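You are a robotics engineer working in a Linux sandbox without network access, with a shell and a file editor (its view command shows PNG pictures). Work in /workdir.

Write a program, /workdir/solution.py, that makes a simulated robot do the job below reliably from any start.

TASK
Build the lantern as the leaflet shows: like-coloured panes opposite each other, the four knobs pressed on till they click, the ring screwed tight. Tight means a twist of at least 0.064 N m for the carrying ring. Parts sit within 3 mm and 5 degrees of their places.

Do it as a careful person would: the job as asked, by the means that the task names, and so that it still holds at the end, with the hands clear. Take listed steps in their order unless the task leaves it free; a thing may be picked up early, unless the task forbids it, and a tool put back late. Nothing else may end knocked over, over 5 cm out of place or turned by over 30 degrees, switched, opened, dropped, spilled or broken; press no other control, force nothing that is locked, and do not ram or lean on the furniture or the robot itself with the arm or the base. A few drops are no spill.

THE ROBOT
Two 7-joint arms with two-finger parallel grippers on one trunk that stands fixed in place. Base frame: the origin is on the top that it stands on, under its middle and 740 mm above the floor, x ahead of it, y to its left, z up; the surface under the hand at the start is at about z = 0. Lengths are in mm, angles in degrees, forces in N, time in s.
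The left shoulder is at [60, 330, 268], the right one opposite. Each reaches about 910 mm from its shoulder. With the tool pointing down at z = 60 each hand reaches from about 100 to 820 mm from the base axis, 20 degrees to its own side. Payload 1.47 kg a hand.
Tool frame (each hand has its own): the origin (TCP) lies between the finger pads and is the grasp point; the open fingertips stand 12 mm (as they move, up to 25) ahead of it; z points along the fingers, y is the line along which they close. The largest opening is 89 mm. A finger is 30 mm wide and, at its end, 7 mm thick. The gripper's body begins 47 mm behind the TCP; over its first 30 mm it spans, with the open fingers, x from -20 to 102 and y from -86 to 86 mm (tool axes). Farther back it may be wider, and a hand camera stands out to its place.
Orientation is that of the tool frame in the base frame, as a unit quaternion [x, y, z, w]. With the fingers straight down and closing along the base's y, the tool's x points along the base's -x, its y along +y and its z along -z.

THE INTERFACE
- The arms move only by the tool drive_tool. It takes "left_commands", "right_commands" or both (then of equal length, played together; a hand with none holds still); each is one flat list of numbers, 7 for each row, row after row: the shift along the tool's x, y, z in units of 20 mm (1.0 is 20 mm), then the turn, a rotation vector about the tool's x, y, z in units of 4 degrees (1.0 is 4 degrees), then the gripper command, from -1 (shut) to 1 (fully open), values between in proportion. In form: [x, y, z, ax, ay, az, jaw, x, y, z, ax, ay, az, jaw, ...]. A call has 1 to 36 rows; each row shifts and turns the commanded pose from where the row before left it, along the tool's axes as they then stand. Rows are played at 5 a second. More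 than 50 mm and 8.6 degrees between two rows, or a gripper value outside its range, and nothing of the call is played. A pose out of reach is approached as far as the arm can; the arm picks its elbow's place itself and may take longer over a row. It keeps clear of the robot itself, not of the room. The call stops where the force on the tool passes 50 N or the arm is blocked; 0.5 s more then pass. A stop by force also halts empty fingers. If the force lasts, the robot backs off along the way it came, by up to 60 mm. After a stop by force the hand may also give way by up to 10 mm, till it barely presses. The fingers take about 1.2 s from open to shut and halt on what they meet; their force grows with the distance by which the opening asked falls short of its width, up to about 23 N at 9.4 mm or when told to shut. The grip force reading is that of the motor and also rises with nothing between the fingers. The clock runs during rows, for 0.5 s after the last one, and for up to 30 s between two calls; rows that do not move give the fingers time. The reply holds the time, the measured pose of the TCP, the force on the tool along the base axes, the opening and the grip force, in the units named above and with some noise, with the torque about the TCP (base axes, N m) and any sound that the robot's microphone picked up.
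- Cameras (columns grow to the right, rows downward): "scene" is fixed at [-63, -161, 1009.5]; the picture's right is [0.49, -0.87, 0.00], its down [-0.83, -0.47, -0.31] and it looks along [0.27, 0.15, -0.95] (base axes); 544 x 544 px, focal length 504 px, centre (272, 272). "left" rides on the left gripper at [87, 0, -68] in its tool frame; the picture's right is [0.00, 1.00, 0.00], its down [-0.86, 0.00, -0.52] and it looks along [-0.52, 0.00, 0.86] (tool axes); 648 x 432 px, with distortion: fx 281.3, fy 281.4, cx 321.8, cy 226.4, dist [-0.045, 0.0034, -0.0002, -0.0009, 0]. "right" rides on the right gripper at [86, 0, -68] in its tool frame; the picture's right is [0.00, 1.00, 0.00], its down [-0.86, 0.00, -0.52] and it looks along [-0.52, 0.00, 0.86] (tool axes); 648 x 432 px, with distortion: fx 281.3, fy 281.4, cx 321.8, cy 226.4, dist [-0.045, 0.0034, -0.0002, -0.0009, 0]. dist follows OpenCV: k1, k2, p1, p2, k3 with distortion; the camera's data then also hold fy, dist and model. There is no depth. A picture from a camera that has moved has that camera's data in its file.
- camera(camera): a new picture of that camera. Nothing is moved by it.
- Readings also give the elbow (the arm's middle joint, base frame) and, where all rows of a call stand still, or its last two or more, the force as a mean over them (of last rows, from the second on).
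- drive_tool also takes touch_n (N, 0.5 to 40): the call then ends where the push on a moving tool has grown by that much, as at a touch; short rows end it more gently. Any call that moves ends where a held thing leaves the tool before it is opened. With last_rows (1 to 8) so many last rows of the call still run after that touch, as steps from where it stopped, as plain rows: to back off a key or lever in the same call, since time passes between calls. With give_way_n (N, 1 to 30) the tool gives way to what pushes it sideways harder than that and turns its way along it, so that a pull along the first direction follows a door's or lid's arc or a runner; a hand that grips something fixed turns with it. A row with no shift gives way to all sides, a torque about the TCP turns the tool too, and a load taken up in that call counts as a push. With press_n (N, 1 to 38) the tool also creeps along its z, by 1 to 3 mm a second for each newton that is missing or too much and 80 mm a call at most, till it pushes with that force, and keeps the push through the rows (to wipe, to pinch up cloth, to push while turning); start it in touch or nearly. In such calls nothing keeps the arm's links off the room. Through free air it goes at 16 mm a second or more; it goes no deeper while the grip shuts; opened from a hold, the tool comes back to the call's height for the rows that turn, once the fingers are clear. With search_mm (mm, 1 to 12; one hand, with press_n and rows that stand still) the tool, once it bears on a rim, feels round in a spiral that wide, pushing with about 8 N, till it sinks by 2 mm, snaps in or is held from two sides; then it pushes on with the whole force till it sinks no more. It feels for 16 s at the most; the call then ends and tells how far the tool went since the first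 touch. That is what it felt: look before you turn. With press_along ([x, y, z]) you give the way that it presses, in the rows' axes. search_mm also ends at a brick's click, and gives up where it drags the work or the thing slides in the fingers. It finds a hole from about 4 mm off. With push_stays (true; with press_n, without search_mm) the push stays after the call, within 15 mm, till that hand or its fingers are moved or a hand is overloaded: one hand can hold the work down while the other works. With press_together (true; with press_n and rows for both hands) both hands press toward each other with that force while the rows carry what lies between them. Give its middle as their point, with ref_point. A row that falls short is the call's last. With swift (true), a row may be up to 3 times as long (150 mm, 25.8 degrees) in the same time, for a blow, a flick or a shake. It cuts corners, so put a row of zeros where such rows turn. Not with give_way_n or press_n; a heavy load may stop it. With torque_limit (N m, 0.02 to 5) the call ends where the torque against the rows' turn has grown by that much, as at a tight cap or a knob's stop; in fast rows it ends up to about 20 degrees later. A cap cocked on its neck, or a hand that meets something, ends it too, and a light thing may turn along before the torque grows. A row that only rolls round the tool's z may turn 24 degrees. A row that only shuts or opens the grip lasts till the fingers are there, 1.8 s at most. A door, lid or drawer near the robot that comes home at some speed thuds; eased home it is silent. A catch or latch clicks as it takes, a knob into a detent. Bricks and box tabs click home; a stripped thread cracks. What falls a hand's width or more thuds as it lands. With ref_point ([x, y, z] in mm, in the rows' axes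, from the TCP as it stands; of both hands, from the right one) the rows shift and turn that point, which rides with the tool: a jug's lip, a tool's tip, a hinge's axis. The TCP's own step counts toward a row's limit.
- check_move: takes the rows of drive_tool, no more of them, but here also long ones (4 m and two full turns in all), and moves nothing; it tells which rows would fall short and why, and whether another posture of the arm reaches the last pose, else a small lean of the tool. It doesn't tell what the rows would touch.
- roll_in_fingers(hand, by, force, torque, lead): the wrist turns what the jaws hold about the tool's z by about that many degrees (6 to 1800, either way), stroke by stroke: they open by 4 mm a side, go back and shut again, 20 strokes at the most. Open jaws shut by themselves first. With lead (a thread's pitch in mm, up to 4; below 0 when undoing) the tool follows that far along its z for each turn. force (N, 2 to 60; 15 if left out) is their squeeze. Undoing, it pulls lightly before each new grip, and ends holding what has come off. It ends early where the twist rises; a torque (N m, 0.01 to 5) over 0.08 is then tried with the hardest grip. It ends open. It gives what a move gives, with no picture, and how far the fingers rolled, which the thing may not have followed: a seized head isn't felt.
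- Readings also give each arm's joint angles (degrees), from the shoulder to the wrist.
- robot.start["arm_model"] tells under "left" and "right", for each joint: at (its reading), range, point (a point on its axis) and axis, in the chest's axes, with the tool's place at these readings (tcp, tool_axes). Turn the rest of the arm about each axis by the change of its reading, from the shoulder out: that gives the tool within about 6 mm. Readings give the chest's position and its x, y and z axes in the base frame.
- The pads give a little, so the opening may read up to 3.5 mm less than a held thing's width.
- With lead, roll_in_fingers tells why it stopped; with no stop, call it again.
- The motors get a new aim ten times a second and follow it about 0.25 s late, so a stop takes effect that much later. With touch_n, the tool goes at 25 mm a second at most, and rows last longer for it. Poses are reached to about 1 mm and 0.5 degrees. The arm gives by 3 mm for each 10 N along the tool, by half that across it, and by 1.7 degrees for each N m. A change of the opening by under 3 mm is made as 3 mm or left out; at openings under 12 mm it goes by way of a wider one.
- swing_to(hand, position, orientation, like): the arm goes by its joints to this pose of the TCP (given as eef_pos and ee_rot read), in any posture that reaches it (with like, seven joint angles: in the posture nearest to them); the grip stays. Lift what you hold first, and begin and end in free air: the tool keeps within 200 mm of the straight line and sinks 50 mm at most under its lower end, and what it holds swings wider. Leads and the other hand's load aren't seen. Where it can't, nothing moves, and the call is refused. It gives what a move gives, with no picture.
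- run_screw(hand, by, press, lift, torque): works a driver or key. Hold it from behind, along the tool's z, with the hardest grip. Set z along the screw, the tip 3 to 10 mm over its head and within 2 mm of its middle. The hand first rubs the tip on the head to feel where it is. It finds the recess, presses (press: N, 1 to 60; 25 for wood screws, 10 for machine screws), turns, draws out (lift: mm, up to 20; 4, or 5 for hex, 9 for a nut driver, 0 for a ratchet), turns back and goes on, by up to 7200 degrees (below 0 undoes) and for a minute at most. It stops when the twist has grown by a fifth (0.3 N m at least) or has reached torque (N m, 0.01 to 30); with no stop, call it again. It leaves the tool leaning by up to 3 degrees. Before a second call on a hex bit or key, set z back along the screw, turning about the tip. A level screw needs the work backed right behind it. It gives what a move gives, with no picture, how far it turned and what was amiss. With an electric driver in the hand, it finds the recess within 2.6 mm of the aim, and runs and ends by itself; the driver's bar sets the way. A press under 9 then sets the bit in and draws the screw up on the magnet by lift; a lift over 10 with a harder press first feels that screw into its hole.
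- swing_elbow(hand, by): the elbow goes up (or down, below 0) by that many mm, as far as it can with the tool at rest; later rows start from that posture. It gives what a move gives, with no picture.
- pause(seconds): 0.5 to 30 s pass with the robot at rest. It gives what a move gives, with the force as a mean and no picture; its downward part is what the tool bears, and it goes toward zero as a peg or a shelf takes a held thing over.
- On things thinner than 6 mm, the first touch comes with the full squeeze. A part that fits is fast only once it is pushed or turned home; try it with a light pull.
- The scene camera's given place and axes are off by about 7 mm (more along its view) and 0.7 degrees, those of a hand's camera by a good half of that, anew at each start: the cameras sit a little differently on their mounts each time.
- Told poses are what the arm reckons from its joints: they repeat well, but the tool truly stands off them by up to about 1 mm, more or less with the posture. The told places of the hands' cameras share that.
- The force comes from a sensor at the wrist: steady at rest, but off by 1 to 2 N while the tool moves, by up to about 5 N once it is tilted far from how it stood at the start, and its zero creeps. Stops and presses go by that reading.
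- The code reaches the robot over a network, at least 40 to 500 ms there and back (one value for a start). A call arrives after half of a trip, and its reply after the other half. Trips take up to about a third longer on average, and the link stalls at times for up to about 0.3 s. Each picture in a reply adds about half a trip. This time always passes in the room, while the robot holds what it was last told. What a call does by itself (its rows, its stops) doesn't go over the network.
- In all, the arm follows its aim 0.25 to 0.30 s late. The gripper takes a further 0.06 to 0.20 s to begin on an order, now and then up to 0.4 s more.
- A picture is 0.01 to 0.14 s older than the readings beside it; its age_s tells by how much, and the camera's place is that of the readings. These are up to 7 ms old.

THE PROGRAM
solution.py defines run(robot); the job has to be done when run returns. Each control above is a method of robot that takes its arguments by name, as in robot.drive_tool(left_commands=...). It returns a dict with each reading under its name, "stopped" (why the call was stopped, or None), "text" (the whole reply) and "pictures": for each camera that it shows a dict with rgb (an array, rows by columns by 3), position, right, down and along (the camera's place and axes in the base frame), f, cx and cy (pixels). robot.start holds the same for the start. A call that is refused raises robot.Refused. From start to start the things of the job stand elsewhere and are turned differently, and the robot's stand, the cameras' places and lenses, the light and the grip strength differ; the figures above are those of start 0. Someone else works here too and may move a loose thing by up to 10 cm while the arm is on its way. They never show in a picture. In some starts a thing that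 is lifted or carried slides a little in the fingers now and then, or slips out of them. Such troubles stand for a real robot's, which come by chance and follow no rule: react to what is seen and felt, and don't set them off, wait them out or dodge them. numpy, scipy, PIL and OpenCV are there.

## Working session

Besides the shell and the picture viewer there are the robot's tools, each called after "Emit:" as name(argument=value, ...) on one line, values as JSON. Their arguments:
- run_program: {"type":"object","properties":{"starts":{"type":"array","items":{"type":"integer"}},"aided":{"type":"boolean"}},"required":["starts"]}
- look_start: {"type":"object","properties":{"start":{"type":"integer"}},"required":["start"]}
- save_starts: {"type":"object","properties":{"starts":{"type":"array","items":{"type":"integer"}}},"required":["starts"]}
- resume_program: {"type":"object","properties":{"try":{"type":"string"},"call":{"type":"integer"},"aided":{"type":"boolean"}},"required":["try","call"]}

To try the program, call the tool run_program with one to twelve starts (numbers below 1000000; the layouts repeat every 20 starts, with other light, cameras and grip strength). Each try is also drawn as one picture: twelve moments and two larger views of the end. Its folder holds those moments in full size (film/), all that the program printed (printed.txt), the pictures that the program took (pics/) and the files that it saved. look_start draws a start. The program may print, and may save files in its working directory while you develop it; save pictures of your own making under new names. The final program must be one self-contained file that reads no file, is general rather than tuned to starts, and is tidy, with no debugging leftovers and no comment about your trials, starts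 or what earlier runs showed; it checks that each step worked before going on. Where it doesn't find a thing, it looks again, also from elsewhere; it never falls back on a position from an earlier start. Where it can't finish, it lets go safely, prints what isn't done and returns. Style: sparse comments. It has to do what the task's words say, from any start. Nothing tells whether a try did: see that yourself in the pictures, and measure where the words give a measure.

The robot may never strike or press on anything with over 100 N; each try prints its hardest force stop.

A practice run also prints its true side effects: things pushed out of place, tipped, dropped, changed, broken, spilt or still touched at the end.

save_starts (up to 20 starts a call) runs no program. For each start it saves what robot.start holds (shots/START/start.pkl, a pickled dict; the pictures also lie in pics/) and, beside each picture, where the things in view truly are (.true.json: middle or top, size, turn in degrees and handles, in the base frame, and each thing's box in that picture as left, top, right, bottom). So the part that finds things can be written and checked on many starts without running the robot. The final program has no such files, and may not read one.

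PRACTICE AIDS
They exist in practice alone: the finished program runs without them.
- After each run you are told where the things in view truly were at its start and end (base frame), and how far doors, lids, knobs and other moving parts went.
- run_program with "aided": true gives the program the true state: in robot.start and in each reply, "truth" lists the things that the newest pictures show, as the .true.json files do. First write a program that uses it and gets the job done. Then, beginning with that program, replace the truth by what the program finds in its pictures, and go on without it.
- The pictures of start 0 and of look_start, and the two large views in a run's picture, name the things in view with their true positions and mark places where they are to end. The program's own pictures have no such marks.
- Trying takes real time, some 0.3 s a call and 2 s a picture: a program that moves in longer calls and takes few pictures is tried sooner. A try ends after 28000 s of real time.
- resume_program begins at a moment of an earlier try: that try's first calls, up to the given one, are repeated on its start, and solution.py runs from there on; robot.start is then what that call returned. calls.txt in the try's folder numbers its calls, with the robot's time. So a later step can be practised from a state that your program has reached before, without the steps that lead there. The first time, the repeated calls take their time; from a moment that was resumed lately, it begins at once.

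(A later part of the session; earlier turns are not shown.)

Emit:
run_program(starts=[42,45,47,49,51,54], aided=true)

```text
start 42: the program crashed; ended at 481 s after 335 calls; force stops 0; side effects: none; picture: runs/014_start42/film.png
truly, at the start (base frame, mm): lantern plinth middle [189.0, 138.0, 34.0], turned -116.0 degrees; copper oil burner middle [350.0, 30.0, 28.0], turned -147.0 degrees; grooved post middle [347.0, 369.0, 78.0], turned -89.0 degrees; red jali pane middle [323.0, -114.0, 63.0], turned 1.0 degrees; grooved post middle [347.0, 319.0, 78.0], turned -89.0 degrees; green jali pane middle [324.0, -214.0, 63.0], turned 1.0 degrees; grooved post middle [348.0, 269.0, 78.0], turned -89.0 degrees; red jali pane middle [323.0, -164.0, 63.0], turned 1.0 degrees; grooved post middle [348.0, 219.0, 78.0], turned -89.0 degrees; green jali pane middle [324.0, -264.0, 63.0], turned 1.0 degrees; domed lantern roof middle [227.0, 298.0, 53.0], turned -89.0 degrees; acorn knob middle [223.0, -235.0, 20.0], turned -145.0 degrees; acorn knob middle [251.0, -87.0, 20.0], turned -116.0 degrees; acorn knob middle [169.0, -44.0, 20.0], turned 179.0 degrees; acorn knob middle [267.0, -327.0, 8.0], turned -103.0 degrees; carrying ring middle [408.0, 128.0, 13.0], turned -121.0 degrees
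truly, at the end (base frame, mm): lantern plinth middle [250.0, 118.0, 34.0], turned -89.0 degrees; copper oil burner middle [250.0, 117.0, 66.0], turned -134.0 degrees; grooved post middle [293.0, 75.0, 96.0], turned -179.0 degrees; red jali pane middle [323.0, -119.0, 62.0], turned 1.0 degrees; grooved post middle [208.0, 74.0, 96.0], turned -179.0 degrees; green jali pane middle [324.0, -214.0, 63.0], turned 1.0 degrees; grooved post middle [206.0, 160.0, 96.0], turned -89.0 degrees; red jali pane middle [250.0, 75.0, 97.0], turned 1.0 degrees; grooved post middle [292.0, 161.0, 96.0], turned -89.0 degrees; green jali pane middle [324.0, -264.0, 63.0], turned 1.0 degrees; domed lantern roof middle [227.0, 298.0, 53.0], turned -89.0 degrees; acorn knob middle [223.0, -235.0, 20.0], turned -145.0 degrees; acorn knob middle [251.0, -87.0, 20.0], turned -116.0 degrees; acorn knob middle [169.0, -43.0, 20.0], turned 179.0 degrees; acorn knob middle [267.0, -327.0, 8.0], turned -103.0 degrees; carrying ring middle [408.0, 128.0, 13.0], turned -121.0 degrees
Traceback (most recent call last):
  File "solution.py", line 1851, in run
    job.build()
    ~~~~~~~~~^^
  File "solution.py", line 1839, in build
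    self.attempt(self.mount, PANE, seat, index < 2)
    ~~~~~~~~~~~~^^^^^^^^^^^^^^^^^^^^^^^^^^^^^^^^^^^
  File "solution.py", line 1822, in attempt
    return step(*arguments)
  File "solution.py", line 1742, in mount
    hand = self.fetch(parts, self.plinth.pose @ seat)
  File "solution.py", line 1644, in fetch
    scene, kind = self.scene, parts[0].kind
                              ~~~~~^^^
IndexError: list index out of range

start 45: the program ran to its end; ended at 216 s after 114 calls; force stops 0; side effects: none; picture: runs/014_start45/film.png
truly, at the start (base frame, mm): lantern plinth middle [238.0, -8.0, 34.0], turned -89.0 degrees; copper oil burner middle [421.0, 190.0, 19.0], turned -82.0 degrees; grooved post middle [340.0, 315.0, 78.0], turned -89.0 degrees; red jali pane middle [323.0, -169.0, 63.0], turned 1.0 degrees; grooved post middle [341.0, 265.0, 78.0], turned -89.0 degrees; green jali pane middle [325.0, -269.0, 63.0], turned 1.0 degrees; grooved post middle [343.0, 215.0, 78.0], turned -89.0 degrees; red jali pane middle [324.0, -219.0, 63.0], turned 1.0 degrees; grooved post middle [344.0, 165.0, 78.0], turned -89.0 degrees; green jali pane middle [327.0, -319.0, 63.0], turned 1.0 degrees; domed lantern roof middle [222.0, 242.0, 53.0], turned -89.0 degrees; acorn knob middle [184.0, -99.0, 20.0], turned 117.0 degrees; acorn knob middle [218.0, 96.0, 20.0], turned -102.0 degrees; acorn knob middle [249.0, -141.0, 20.0], turned 119.0 degrees; acorn knob middle [267.0, -355.0, 20.0], turned -136.0 degrees; carrying ring middle [282.0, 118.0, 18.0], turned 133.0 degrees
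truly, at the end (base frame, mm): lantern plinth middle [298.0, 1.0, 34.0], turned -89.0 degrees; copper oil burner middle [413.0, 147.0, 18.0], turned 10.0 degrees; grooved post middle [340.0, 315.0, 78.0], turned -89.0 degrees; red jali pane middle [323.0, -169.0, 63.0], turned 1.0 degrees; grooved post middle [341.0, 265.0, 78.0], turned -89.0 degrees; green jali pane middle [325.0, -269.0, 63.0], turned 1.0 degrees; grooved post middle [343.0, 215.0, 78.0], turned -89.0 degrees; red jali pane middle [324.0, -219.0, 63.0], turned 1.0 degrees; grooved post middle [344.0, 165.0, 78.0], turned -89.0 degrees; green jali pane middle [327.0, -319.0, 63.0], turned 1.0 degrees; domed lantern roof middle [222.0, 242.0, 53.0], turned -89.0 degrees; acorn knob middle [184.0, -99.0, 20.0], turned 117.0 degrees; acorn knob middle [218.0, 96.0, 20.0], turned -102.0 degrees; acorn knob middle [249.0, -141.0, 20.0], turned 119.0 degrees; acorn knob middle [267.0, -355.0, 20.0], turned -135.0 degrees; carrying ring middle [282.0, 118.0, 18.0], turned 133.0 degrees
Not finished: no hand can get there

start 47: the program ran to its end; ended at 1152 s after 653 calls; force stops 0; side effects: none; picture: runs/014_start47/film.png
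truly, at the start (base frame, mm): lantern plinth middle [241.0, 86.0, 34.0], turned 36.0 degrees; copper oil burner middle [488.0, 229.0, 19.0], turned 50.0 degrees; grooved post middle [415.0, 405.0, 78.0], turned -91.0 degrees; red jali pane middle [373.0, -77.0, 63.0], turned -1.0 degrees; grooved post middle [414.0, 355.0, 78.0], turned -91.0 degrees; green jali pane middle [371.0, -177.0, 63.0], turned -1.0 degrees; grooved post middle [413.0, 305.0, 78.0], turned -91.0 degrees; red jali pane middle [372.0, -127.0, 63.0], turned -1.0 degrees; grooved post middle [411.0, 255.0, 78.0], turned -91.0 degrees; green jali pane middle [370.0, -227.0, 63.0], turned -1.0 degrees; domed lantern roof middle [293.0, 338.0, 53.0], turned -91.0 degrees; acorn knob middle [268.0, -127.0, 20.0], turned -157.0 degrees; acorn knob middle [408.0, -265.0, 20.0], turned -141.0 degrees; acorn knob middle [193.0, -186.0, 8.0], turned 111.0 degrees; acorn knob middle [476.0, -226.0, 8.0], turned -12.0 degrees; carrying ring middle [400.0, 188.0, 18.0], turned 17.0 degrees
truly, at the end (base frame, mm): lantern plinth middle [295.0, 28.0, 34.0], turned -2.0 degrees; grooved post middle [251.0, -14.0, 96.0], turned 178.0 degrees; red jali pane middle [295.0, -16.0, 97.0], turned -2.0 degrees; grooved post middle [253.0, 72.0, 96.0], turned 178.0 degrees; grooved post middle [337.0, -16.0, 96.0], turned -91.0 degrees; green jali pane middle [252.0, 29.0, 97.0], turned 89.0 degrees; domed lantern roof middle [296.0, 27.0, 178.0], turned 178.0 degrees; acorn knob middle [340.0, 70.0, 161.0], turned 32.0 degrees; acorn knob middle [408.0, -265.0, 20.0], turned -141.0 degrees; acorn knob middle [124.0, -189.0, 8.0], turned -118.0 degrees; acorn knob middle [476.0, -226.0, 8.0], turned -12.0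 degrees; carrying ring middle [400.0, 188.0, 18.0], turned 17.0 degrees; jali lantern leaflet middle [608.0, 32.0, 133.0], turned -92.0 degrees; lantern set board middle [337.0, 87.0, 16.0], turned -91.0 degrees
Not finished: no knob can be taken

start 49: the program ran to its end; ended at 297 s after 219 calls; force stops 0; side effects: ln cup is still touched; picture: runs/014_start49/film.png
truly, at the start (base frame, mm): lantern plinth middle [238.0, 41.0, 34.0], turned -88.0 degrees; copper oil burner middle [391.0, -67.0, 28.0], turned -38.0 degrees; grooved post middle [338.0, 364.0, 78.0], turned -88.0 degrees; red jali pane middle [323.0, -120.0, 63.0], turned 2.0 degrees; grooved post middle [340.0, 314.0, 78.0], turned -88.0 degrees; green jali pane middle [326.0, -220.0, 63.0], turned 2.0 degrees; grooved post middle [341.0, 264.0, 78.0], turned -88.0 degrees; red jali pane middle [325.0, -170.0, 63.0], turned 2.0 degrees; grooved post middle [343.0, 214.0, 78.0], turned -88.0 degrees; green jali pane middle [328.0, -270.0, 63.0], turned 2.0 degrees; domed lantern roof middle [220.0, 290.0, 53.0], turned -88.0 degrees; acorn knob middle [219.0, 137.0, 20.0], turned 124.0 degrees; acorn knob middle [189.0, -70.0, 20.0], turned 173.0 degrees; acorn knob middle [257.0, -111.0, 20.0], turned 168.0 degrees; acorn knob middle [154.0, -241.0, 9.0], turned -171.0 degrees; carrying ring middle [364.0, 68.0, 18.0], turned 56.0 degrees
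truly, at the end (base frame, mm): lantern plinth middle [237.0, 42.0, 34.0], turned -88.0 degrees; copper oil burner middle [229.0, 38.0, 75.0], turned -17.0 degrees; grooved post middle [338.0, 364.0, 78.0], turned -88.0 degrees; red jali pane middle [323.0, -120.0, 63.0], turned 2.0 degrees; grooved post middle [340.0, 314.0, 78.0], turned -88.0 degrees; green jali pane middle [326.0, -220.0, 63.0], turned 2.0 degrees; grooved post middle [341.0, 264.0, 78.0], turned -88.0 degrees; red jali pane middle [325.0, -170.0, 63.0], turned 2.0 degrees; grooved post middle [343.0, 214.0, 78.0], turned -88.0 degrees; green jali pane middle [328.0, -270.0, 63.0], turned 2.0 degrees; domed lantern roof middle [220.0, 290.0, 53.0], turned -88.0 degrees; acorn knob middle [219.0, 137.0, 20.0], turned 124.0 degrees; acorn knob middle [189.0, -70.0, 20.0], turned 173.0 degrees; acorn knob middle [257.0, -111.0, 20.0], turned 168.0 degrees; acorn knob middle [154.0, -240.0, 9.0], turned 177.0 degrees; carrying ring middle [364.0, 68.0, 18.0], turned 56.0 degrees
Not finished: the burner does not go into its seat

start 51: the program ran to its end; ended at 1012 s after 495 calls; force stops 0; side effects: ln pane0 is still touched; picture: runs/014_start51/film.png
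truly, at the start (base frame, mm): lantern plinth middle [253.0, 33.0, 34.0], turned 12.0 degrees; copper oil burner middle [323.0, 154.0, 28.0], turned 146.0 degrees; grooved post middle [401.0, 416.0, 78.0], turned -90.0 degrees; red jali pane middle [371.0, -67.0, 63.0], turned 0.0 degrees; grooved post middle [401.0, 366.0, 78.0], turned -90.0 degrees; green jali pane middle [371.0, -167.0, 63.0], turned 0.0 degrees; grooved post middle [401.0, 316.0, 78.0], turned -90.0 degrees; red jali pane middle [371.0, -117.0, 63.0], turned 0.0 degrees; grooved post middle [401.0, 266.0, 78.0], turned -90.0 degrees; green jali pane middle [371.0, -217.0, 63.0], turned 0.0 degrees; domed lantern roof middle [281.0, 346.0, 53.0], turned -90.0 degrees; acorn knob middle [215.0, -159.0, 20.0], turned 162.0 degrees; acorn knob middle [309.0, -274.0, 11.0], turned -59.0 degrees; acorn knob middle [196.0, -233.0, 8.0], turned 158.0 degrees; acorn knob middle [439.0, -284.0, 8.0], turned 64.0 degrees; carrying ring middle [404.0, -26.0, 18.0], turned -109.0 degrees
truly, at the end (base frame, mm): lantern plinth middle [290.0, 43.0, 34.0], turned -4.0 degrees; copper oil burner middle [289.0, 42.0, 66.0], turned 110.0 degrees; grooved post middle [250.0, 89.0, 96.0], turned 176.0 degrees; red jali pane middle [247.0, 47.0, 190.0], turned -94.0 degrees; grooved post middle [245.0, 2.0, 96.0], turned 177.0 degrees; green jali pane middle [371.0, -165.0, 62.0], turned 0.0 degrees; grooved post middle [336.0, 83.0, 96.0], turned -94.0 degrees; red jali pane middle [371.0, -115.0, 62.0], turned 0.0 degrees; grooved post middle [331.0, -3.0, 96.0], turned -93.0 degrees; green jali pane middle [371.0, -215.0, 62.0], turned 0.0 degrees; domed lantern roof middle [281.0, 347.0, 53.0], turned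 -90.0 degrees; acorn knob middle [216.0, -158.0, 20.0], turned 161.0 degrees; acorn knob middle [410.0, 81.0, 20.0], turned -80.0 degrees; acorn knob middle [196.0, -233.0, 8.0], turned 158.0 degrees; acorn knob middle [439.0, -284.0, 8.0], turned 64.0 degrees; carrying ring middle [404.0, -25.0, 18.0], turned -109.0 degrees
Not finished: the pane does not go into its seat

start 54: the program ran to its end; ended at 345 s after 219 calls; force stops 0; side effects: ln cup is still touched; picture: runs/014_start54/film.png
truly, at the start (base frame, mm): lantern plinth middle [168.0, 66.0, 34.0], turned 113.0 degrees; copper oil burner middle [384.0, 81.0, 28.0], turned -122.0 degrees; grooved post middle [351.0, 316.0, 78.0], turned -90.0 degrees; red jali pane middle [321.0, -167.0, 63.0], turned 0.0 degrees; grooved post middle [351.0, 266.0, 78.0], turned -90.0 degrees; green jali pane middle [321.0, -267.0, 63.0], turned 0.0 degrees; grooved post middle [351.0, 216.0, 78.0], turned -90.0 degrees; red jali pane middle [321.0, -217.0, 63.0], turned 0.0 degrees; grooved post middle [351.0, 166.0, 78.0], turned -90.0 degrees; green jali pane middle [321.0, -317.0, 63.0], turned 0.0 degrees; domed lantern roof middle [231.0, 246.0, 53.0], turned -90.0 degrees; acorn knob middle [212.0, -337.0, 20.0], turned 146.0 degrees; acorn knob middle [395.0, -285.0, 20.0], turned 98.0 degrees; acorn knob middle [143.0, -240.0, 8.0], turned -166.0 degrees; acorn knob middle [270.0, -117.0, 20.0], turned 160.0 degrees; carrying ring middle [360.0, -10.0, 18.0], turned 30.0 degrees
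truly, at the end (base frame, mm): lantern plinth middle [241.0, 39.0, 34.0], turned 90.0 degrees; copper oil burner middle [247.0, 36.0, 75.0], turned -150.0 degrees; grooved post middle [351.0, 316.0, 78.0], turned -90.0 degrees; red jali pane middle [321.0, -167.0, 63.0], turned 0.0 degrees; grooved post middle [351.0, 266.0, 78.0], turned -90.0 degrees; green jali pane middle [321.0, -267.0, 63.0], turned 0.0 degrees; grooved post middle [351.0, 216.0, 78.0], turned -90.0 degrees; red jali pane middle [321.0, -217.0, 63.0], turned 0.0 degrees; grooved post middle [351.0, 166.0, 78.0], turned -90.0 degrees; green jali pane middle [321.0, -317.0, 63.0], turned 0.0 degrees; domed lantern roof middle [231.0, 246.0, 53.0], turned -90.0 degrees; acorn knob middle [212.0, -337.0, 20.0], turned 147.0 degrees; acorn knob middle [395.0, -285.0, 20.0], turned 98.0 degrees; acorn knob middle [143.0, -240.0, 8.0], turned -166.0 degrees; acorn knob middle [270.0, -117.0, 20.0], turned 160.0 degrees; carrying ring middle [360.0, -10.0, 18.0], turned 30.0 degrees
Not finished: the burner does not go into its seat
```

```bash
cd /workdir; ls; ls runs | tail -20; wc -l src/*.py; cat dev/mk.sh dev/lg.sh dev/rep.py dev/dbg.py
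```

```text
__pycache__
dev
pics
runs
shots
solution.py
src
start0
008_start30
008_start31
008_start32
008_start34
008_start35
008_start36
008_start38
008_start39
009_start12
010_start12
011_start12
012_start0
013_start41
013_start46
014_start42
014_start45
014_start47
014_start49
014_start51
014_start54
  176 src/p1.py
  158 src/p2.py
  266 src/p3.py
  171 src/p4.py
  287 src/p5.py
  187 src/p6.py
  155 src/p7.py
  435 src/p8.py
 1835 total
#!/bin/bash
# dev/mk.sh [experiment]  -> solution.py with the dev lines
cd /workdir; cat src/p1.py dev/dbg.py $(ls src/p[2-9].py) $1 > solution.py; python3 -m py_compile solution.py
# dev/lg.sh RUN [all]  : log without the motion lines
if [ -z "$2" ]; then grep -vE '^ +[0-9]+\.[0-9] [lr] \[|^  pic|^ route|ident|redness' runs/$1/log.txt | cut -c1-200; else cut -c1-260 runs/$1/log.txt; fi
def rep(f,*pairs):
    f='/workdir/src/%s.py'%f;s=open(f).read()
    for a,b in zip(pairs[::2],pairs[1::2]):
        assert s.count(a)==1,(f,s.count(a),a)
        s=s.replace(a,b)
    open(f,'w').write(s)
def between(f,a,b,new):
    f='/workdir/src/%s.py'%f;s=open(f).read();i=s.index(a);j=s.index(b,i) if b else len(s)
    open(f,'w').write(s[:i]+new+s[j:])
import pickle, time
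np.set_printoptions(suppress=True,linewidth=170,precision=1)
LOG=open('log.txt','w');NPIC=[0];SCENE=[None]
def log(*a): print(*a,file=LOG,flush=True)
def ps(p): return '(%.1f %.1f %.1f | yaw %.1f tilt %.1f dir %.0f)'%(*p[:3,3],heading(p[:3,0]),tilt(p),heading(p[:3,2]))
def note(h,o):
    r=h.reply;ex=[l.split('; the commanded pose')[0].replace('the force on the tool changed by as much as was asked','touch') for l in r['text'].split('\n') if not l.startswith(('left_','right_','chest','time','left joints','right joints'))]
    log('  %5.1f'%r['time'],h.name[0],h.pose[:3,3],'e',h.pose[:3,3]-h.aim[:3,3],'F',h.force,'Tz',h.torque[2],'op',h.opening,{k:v for k,v in o.items() if k!='press_along'} or '',*ex)
def keep(h,r,v,tag):
    NPIC[0]+=1;n='%03d_%s'%(NPIC[0],tag);r=dict(r);r['state']={k:x for k,x in h.reply.items() if k not in('pictures','text','truth')}
    r['fix']=h.lens.fix.copy();r['felt']=h.lens.felt.copy();r['held']=h.held;S=SCENE[0];r['scene']=dict(tray=S.tray,leaflet=S.leaflet,parts=[(p.kind.name,p.pose,p.state,p.leaning,p.red) for p in S.parts]);r['offset']=np.median(h.lens.offsets,0);v.truth=r.get('truth');v.name=n
    pickle.dump(r,open(n+'.pkl','wb'));log('  pic',n)
def tlog(vs,p):
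    vs=vs if isinstance(vs,list) else [vs];k={'ring':'carrying'}.get(p.kind.name,p.kind.name)
    T=[t for v in vs for t in (getattr(v,'truth',None) or []) if k in t['name']];s='  %s %s%s at %s tilt %.0f dir %.0f'%(p.state,p.kind.name,' LEAN'*bool(p.leaning),p.middle,tilt(p.pose),heading(p.pose[:3,2]))
    if T:
        t=min(T,key=lambda t:length(p.middle-t['centre']));s+=' TRUE d %s tilt %s yaw %s'%(p.middle-t['centre'],t.get('tilt'),t['yaw'])
    log(s)
```

```bash
cd /workdir; cat src/p1*.py src/p2*.py
```

```text
"""Builds the jali lantern: plinth, burner, posts, panes, roof, knobs and carrying ring.

Lengths are in mm and angles in degrees. A pose is a 4 x 4 matrix; a part's own frame has its
origin in the middle of its underside and z along its axis.
"""
from collections import namedtuple
from copy import copy
from functools import lru_cache
from itertools import chain, islice, product

import cv2
import numpy as np
from scipy.optimize import minimize
from scipy.spatial.transform import Rotation

UP = np.array([0.0, 0.0, 1.0])
CORNERS = list(product((1, -1), (-1, 1)))


class Failed(Exception):
    """A step did not work."""


# ---------------------------------------------------------------- geometry

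def shift(x=0.0, y=0.0, z=0.0):
    pose = np.eye(4)
    pose[:3, 3] = x, y, z
    return pose


def turn(x=0.0, y=0.0, z=0.0):
    pose = np.eye(4)
    pose[:3, :3] = cv2.Rodrigues(np.radians(np.array([x, y, z], float)))[0]
    return pose


def flat(x, y, z, yaw):
    return shift(x, y, z) @ turn(z=yaw)


def nudged(pose, step):
    return pose @ shift(*step[:3]) @ turn(*step[3:6])


def moved(pose, points):
    return np.asarray(points, float) @ pose[:3, :3].T + pose[:3, 3]


def inverse(pose):
    return np.linalg.inv(pose)


def length(vector):
    return np.linalg.norm(vector, axis=-1)


def heading(vector):
    return np.degrees(np.arctan2(vector[1], vector[0]))


def tilt(pose):
    return np.degrees(np.arccos(np.clip(pose[2, 2], -1, 1)))


def apart(a, b):
    return length(a[:3, 3] - b[:3, 3])


def rotation_between(a, b):
    return np.degrees(Rotation.from_matrix(a[:3, :3].T @ b[:3, :3]).as_rotvec())


def between(a, b, share):
    pose = a @ turn(*(rotation_between(a, b) * share))
    pose[:3, 3] += (b[:3, 3] - a[:3, 3]) * share
    return pose


def raised(pose, height):
    return shift(z=height) @ pose


def along(a, b, step):
    count = max(apart(a, b), 2.5 * length(rotation_between(a, b))) // step
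    return [between(a, b, share) for share in np.linspace(0, 1, int(count) + 2)]


def grid(*axes):
    return np.stack(np.meshgrid(*axes, indexing='ij'), -1).reshape(-1, len(axes))


def span(low, high, step):
    return np.linspace(low, high, int(np.ceil(abs(high - low) / step)) + 1)


def circle(radius, z, count=16):
    angle = np.arange(count) * 2 * np.pi / count
    return np.c_[radius * np.cos(angle), radius * np.sin(angle), np.full(count, z)]


class Box:
    """A box in a frame, its upright edges rounded; a cylinder when fully rounded."""

    def __init__(self, pose, x, y, z, rounding=0.0):
        limits = np.array([x, y, z], float)
        self.pose = pose @ shift(*limits.mean(1))
        self.half = np.abs(limits[:, 1] - limits[:, 0]) / 2
        self.rounding = rounding

    def distance(self, points):
        out = np.abs((points - self.pose[:3, 3]) @ self.pose[:3, :3]) - self.half
        x, y, z = out[..., 0] + self.rounding, out[..., 1] + self.rounding, out[..., 2]
        side = np.hypot(x.clip(0), y.clip(0)) + np.maximum(x, y).clip(None, 0) - self.rounding
        return np.hypot(side.clip(0), z.clip(0)) + np.maximum(side, z).clip(None, 0)

    def hides(self, origin, rays, margin, reach=np.inf):
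        start = (origin - self.pose[:3, 3]) @ self.pose[:3, :3]
        rate = 1 / (rays @ self.pose[:3, :3] + 1e-9)
        middle, half = -start * rate, (self.half + margin) * np.abs(rate)
        return (middle + half).min(-1).clip(None, reach) > (middle - half).max(-1).clip(0)


def block(pose, half, low, high):
    return Box(pose, (-half, half), (-half, half), (low, high))


def cylinder(pose, radius, low, high):
    return Box(pose, (-radius, radius), (-radius, radius), (low, high), radius)


# ---------------------------------------------------------------- the gripper

DOWN = turn(y=180)
CAMERA = shift(86.5, 0, -68) @ turn(y=-31.18) @ turn(z=90)


def fingertip(opening):
    """How far the fingertips stand ahead of the TCP."""
    return np.sqrt(55 ** 2 - (opening / 2 - 8.93) ** 2) - 30


def gripper_boxes(tool, opening):
    """The fingertips and fingers first, then the linkage, body, camera and wrist."""
    end, half, boxes = fingertip(opening), opening / 2, []
    for x, width, z in ((15.5, 7, (end - 10, end)), (16, 14, (end - 40, end - 10)), (12, 30, (end - 62, end - 34))):
        boxes += [Box(tool, (-x, x), (side * half, side * (half + width)), z) for side in (1, -1)]
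    reach = 54 + 0.36 * opening
    return boxes + [Box(tool, (-9, 9), (-reach, reach), (-72, -38)), Box(tool, (-24, 32), (-53, 53), (-160, -47)),
                    Box(tool, (-57, -24), (-30, 30), (-120, -83)), Box(tool, (32, 105), (-20, 20), (-100, -53)),
                    cylinder(tool, 40, -215, -110)]


@lru_cache(None)
def gripper_cloud(opening):
    """Points on the gripper's skin in the tool frame, and the room that each should keep."""
    points, room = [], []
    for index, box in enumerate(gripper_boxes(np.eye(4), opening)):
        step, margin = ((3.5, 0), (6, 1), (10, 3), (14, 7))[min(index // 2, 3)]
        cloud = moved(box.pose, grid(*[span(-half, half, step) for half in box.half]))
        cloud = cloud[np.abs(box.distance(cloud)) < step / 4]
        points.append(cloud)
        room.append(np.full(len(cloud), margin))
    return np.vstack(points), np.concatenate(room)


def clearance(points, room, boxes, most=40.0):
    """By how much the points stay clear of the boxes beyond the room they should keep."""
    low, high = (points - np.c_[room]).min(0), (points + np.c_[room]).max(0)
    for box in boxes:
        extent = np.abs(box.pose[:3, :3]) @ box.half + most
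        if (box.pose[:3, 3] + extent > low).all() and (box.pose[:3, 3] - extent < high).all():
            most = min(most, (box.distance(points) - room).min())
    return most


# ---------------------------------------------------------------- the arms

class Arm:
    """The kinematics of one arm, for many postures at once."""

    def __init__(self, model, chest):
        self.home, self.limits = np.array(model['at']), np.array(model['range'])
        self.points = np.array(model['point']) + chest
        self.axes = np.array(model['axis']) / length(model['axis'])[:, None]
        self.tool = shift(*(model['tcp'] + chest))
        self.tool[:3, :3] = Rotation.from_matrix(np.array(model['tool_axes']).T).as_matrix()

    def forward(self, joints):
        """The tool's poses, and a point on each joint's axis with that axis."""
        joints = np.atleast_2d(joints)
        poses, points, axes = np.tile(np.eye(4), (len(joints), 1, 1)), [], []
        for point, axis, angles in zip(self.points, self.axes, np.radians(joints - self.home).T):
            points.append(poses[:, :3, :3] @ point + poses[:, :3, 3])
            axes.append(poses[:, :3, :3] @ axis)
            cross, angles = np.cross(np.eye(3), axis), angles[:, None, None]
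            poses[:, :3, :3] = poses[:, :3, :3] @ (np.eye(3) + np.sin(angles) * cross + (1 - np.cos(angles)) * cross @ cross)
            poses[:, :3, 3] = points[-1] - poses[:, :3, :3] @ point
        return poses @ self.tool, np.stack(points, 1), np.stack(axes, 1)

    def strain(self, joints):
        """How awkward a posture is, and the slope of that."""
        low = np.maximum(0, self.limits[:, 0] + 25 - joints)
        high = np.maximum(0, joints - self.limits[:, 1] + 25)
        weights = np.array([0, 0.3, 1, 0, 0.1, 0, 0])
        return (weights * joints ** 2 + 8 * low ** 2 + 8 * high ** 2).sum(-1) / 1e3, weights * joints + 8 * (high - low)

    def solve(self, pose, seeds, rounds=40):
        joints = np.array(np.atleast_2d(seeds), float)
        for left in range(rounds, 0, -1):
            poses, points, axes = self.forward(joints)
            twist = Rotation.from_matrix(pose[:3, :3] @ poses[:, :3, :3].transpose(0, 2, 1)).as_rotvec()
            error = np.c_[pose[:3, 3] - poses[:, :3, 3], 200 * twist]
            slopes = np.concatenate([np.cross(axes, poses[:, None, :3, 3] - points), 200 * axes], 2)
            undo = slopes @ np.linalg.inv(slopes.transpose(0, 2, 1) @ slopes + 50 * np.eye(6))
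            change = np.degrees(undo @ error[..., None])
            if left > 6:
                ease = -0.25 * self.strain(joints)[1][..., None]
                change += np.clip(ease - undo @ slopes.transpose(0, 2, 1) @ ease, -60, 60)
            change = change[..., 0] * np.minimum(1, 20 / np.abs(change).max(1).clip(1e-9))
            joints = np.clip(joints + change, self.limits[:, 0] + 3, self.limits[:, 1] - 3)
        return joints[length(error) < 1]

    def postures(self, pose):
        """The distinct postures that reach a pose, the easiest first."""
        swivel = heading(pose[:3, 3] - 215 * pose[:3, 2] - self.points[0]) * self.axes[0, 2]
        wrists = ((0, 50), (0, -30), (90, 60), (-90, 60), (150, 60), (-150, 60))
        joints = self.solve(pose, [(swivel, 0, 0, 120, *wrist, roll) for wrist in wrists for roll in (-120, 0, 120)])
        found = []
        for posture in joints[np.argsort(self.strain(joints)[0])]:
            if all(np.abs(posture - other).max() > 25 for other in found):
                found.append(posture)
        return found

    def spine(self, joints):
        """Points along the upper arm and along the forearm and wrist."""
        points = self.forward(joints)[1][0]
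        share = np.linspace(0, 1, 9)[:, None]
        return points[1] + share * (points[3] - points[1]), np.vstack([points[3] + share * (points[5] - points[3]), points[6]])


class Hand:
    """One hand: its readings, the pose it was last told and what it holds."""

    def __init__(self, robot, name):
        self.robot, self.name = robot, name
        self.side = 1 if name == 'left' else -1
        self.arm = Arm(robot.start['arm_model'][name], np.array(robot.start['chest position']))
        self.base = self.arm.points[0]
        self.lens = Lens()
        self.part = self.held = None
        self.way_out, self.known_postures, self.parked, self.heard = [], {}, False, ''
        self.read(robot.start)
        self.aim = self.pose
        self.jaw = float(np.clip((self.opening - 43.9) / 44.9, -1, 1))

    def read(self, reply):
        self.pose = shift(*reply[self.name + '_eef_pos'])
        self.pose[:3, :3] = Rotation.from_quat(reply[self.name + '_ee_rot']).as_matrix()
        self.joints = np.array(reply[self.name + '_joint angles'])
        self.opening = reply[self.name + '_opening']
        self.force = np.array(reply[self.name + '_wrist_force'])
        self.torque = np.array(reply[self.name + '_ft_torque'])
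        self.stopped = reply.get('stopped')
        self.heard += ' '.join(line for line in reply.get('text', '').splitlines() if line.startswith('heard'))
        self.reply = reply  #D

    def postures(self, pose):
        """Postures for this pose or one very like it."""
        key = tuple(np.round(np.r_[pose[:3, 3] / 14, pose[:3, :3].ravel() * 14]))
        if key not in self.known_postures:
            self.known_postures[key] = self.arm.postures(pose)
        return self.known_postures[key]

    def effort(self, joints):
        return np.abs(joints - self.joints).max() / 100 + 1.5 * self.parked

    def rows(self, start, end, step, twist):
        change = rotation_between(start, end)
        count = int(np.ceil(max(1, apart(start, end) / step, length(change) / twist)))
        move = (end[:3, 3] - start[:3, 3]) / count / 20
        return [[*(move @ between(start, end, i / count)[:3, :3]), *(change / count / 4), self.jaw] for i in range(count)]

    def still(self, count):
        return [[0] * 6 + [self.jaw]] * count

    def drive(self, rows, **options):
        for first in range(0, len(rows), 36):
            commands = {self.name + '_commands': [float(value) for row in rows[first:first + 36] for value in row]}
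            self.read(self.robot.drive_tool(**commands, **options))
            note(self, options)  #D
            if self.stopped:
                self.aim = self.pose
                break

    def go(self, pose, step=30, twist=8, wait=0, **options):
        rows = self.rows(self.aim, pose, step, twist) + self.still(wait)
        self.aim = pose
        self.drive(rows, **options)

    def can_go(self, *poses):
        rows = [row for a, b in zip((self.aim,) + poses, poses) for row in self.rows(a, b, 120, 30)]
        reply = self.robot.check_move(**{self.name + '_commands': [float(value) for row in rows for value in row]})
        log('   check', reply['text']) if 'fall short' in reply['text'] else None  #D
        return self.name + ' hand would fall short' not in reply

    def grip(self, width):
        self.jaw = float(np.clip((width - 43.9) / 44.9, -1, 1)) if width else -1.0
        self.drive(self.still(1))

    def open(self, width):
        if abs(self.opening - width) > 2:
            self.grip(width)

    def swing(self, pose, joints):
        try:
            self.read(self.robot.swing_to(hand=self.name, position=pose[:3, 3].tolist(), like=joints.tolist(),
                                          orientation=Rotation.from_matrix(pose[:3, :3]).as_quat().tolist()))
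        except self.robot.Refused as error:
            log('   refused', joints.round(), error)  #D
            return False
        self.aim = self.pose if self.stopped else pose
        note(self, {'swing': joints.round().tolist()})  #D
        return not self.stopped

    def look(self, tag=''):
        """A picture; the hand must be at rest and touch nothing."""
        reply = self.robot.camera(camera=self.name)
        view = View(reply['pictures'][self.name], self.lens, self.pose[:3, 3], self.opening)
        self.aim = view.tool
        keep(self, reply, view, tag)  #D
        return view
```

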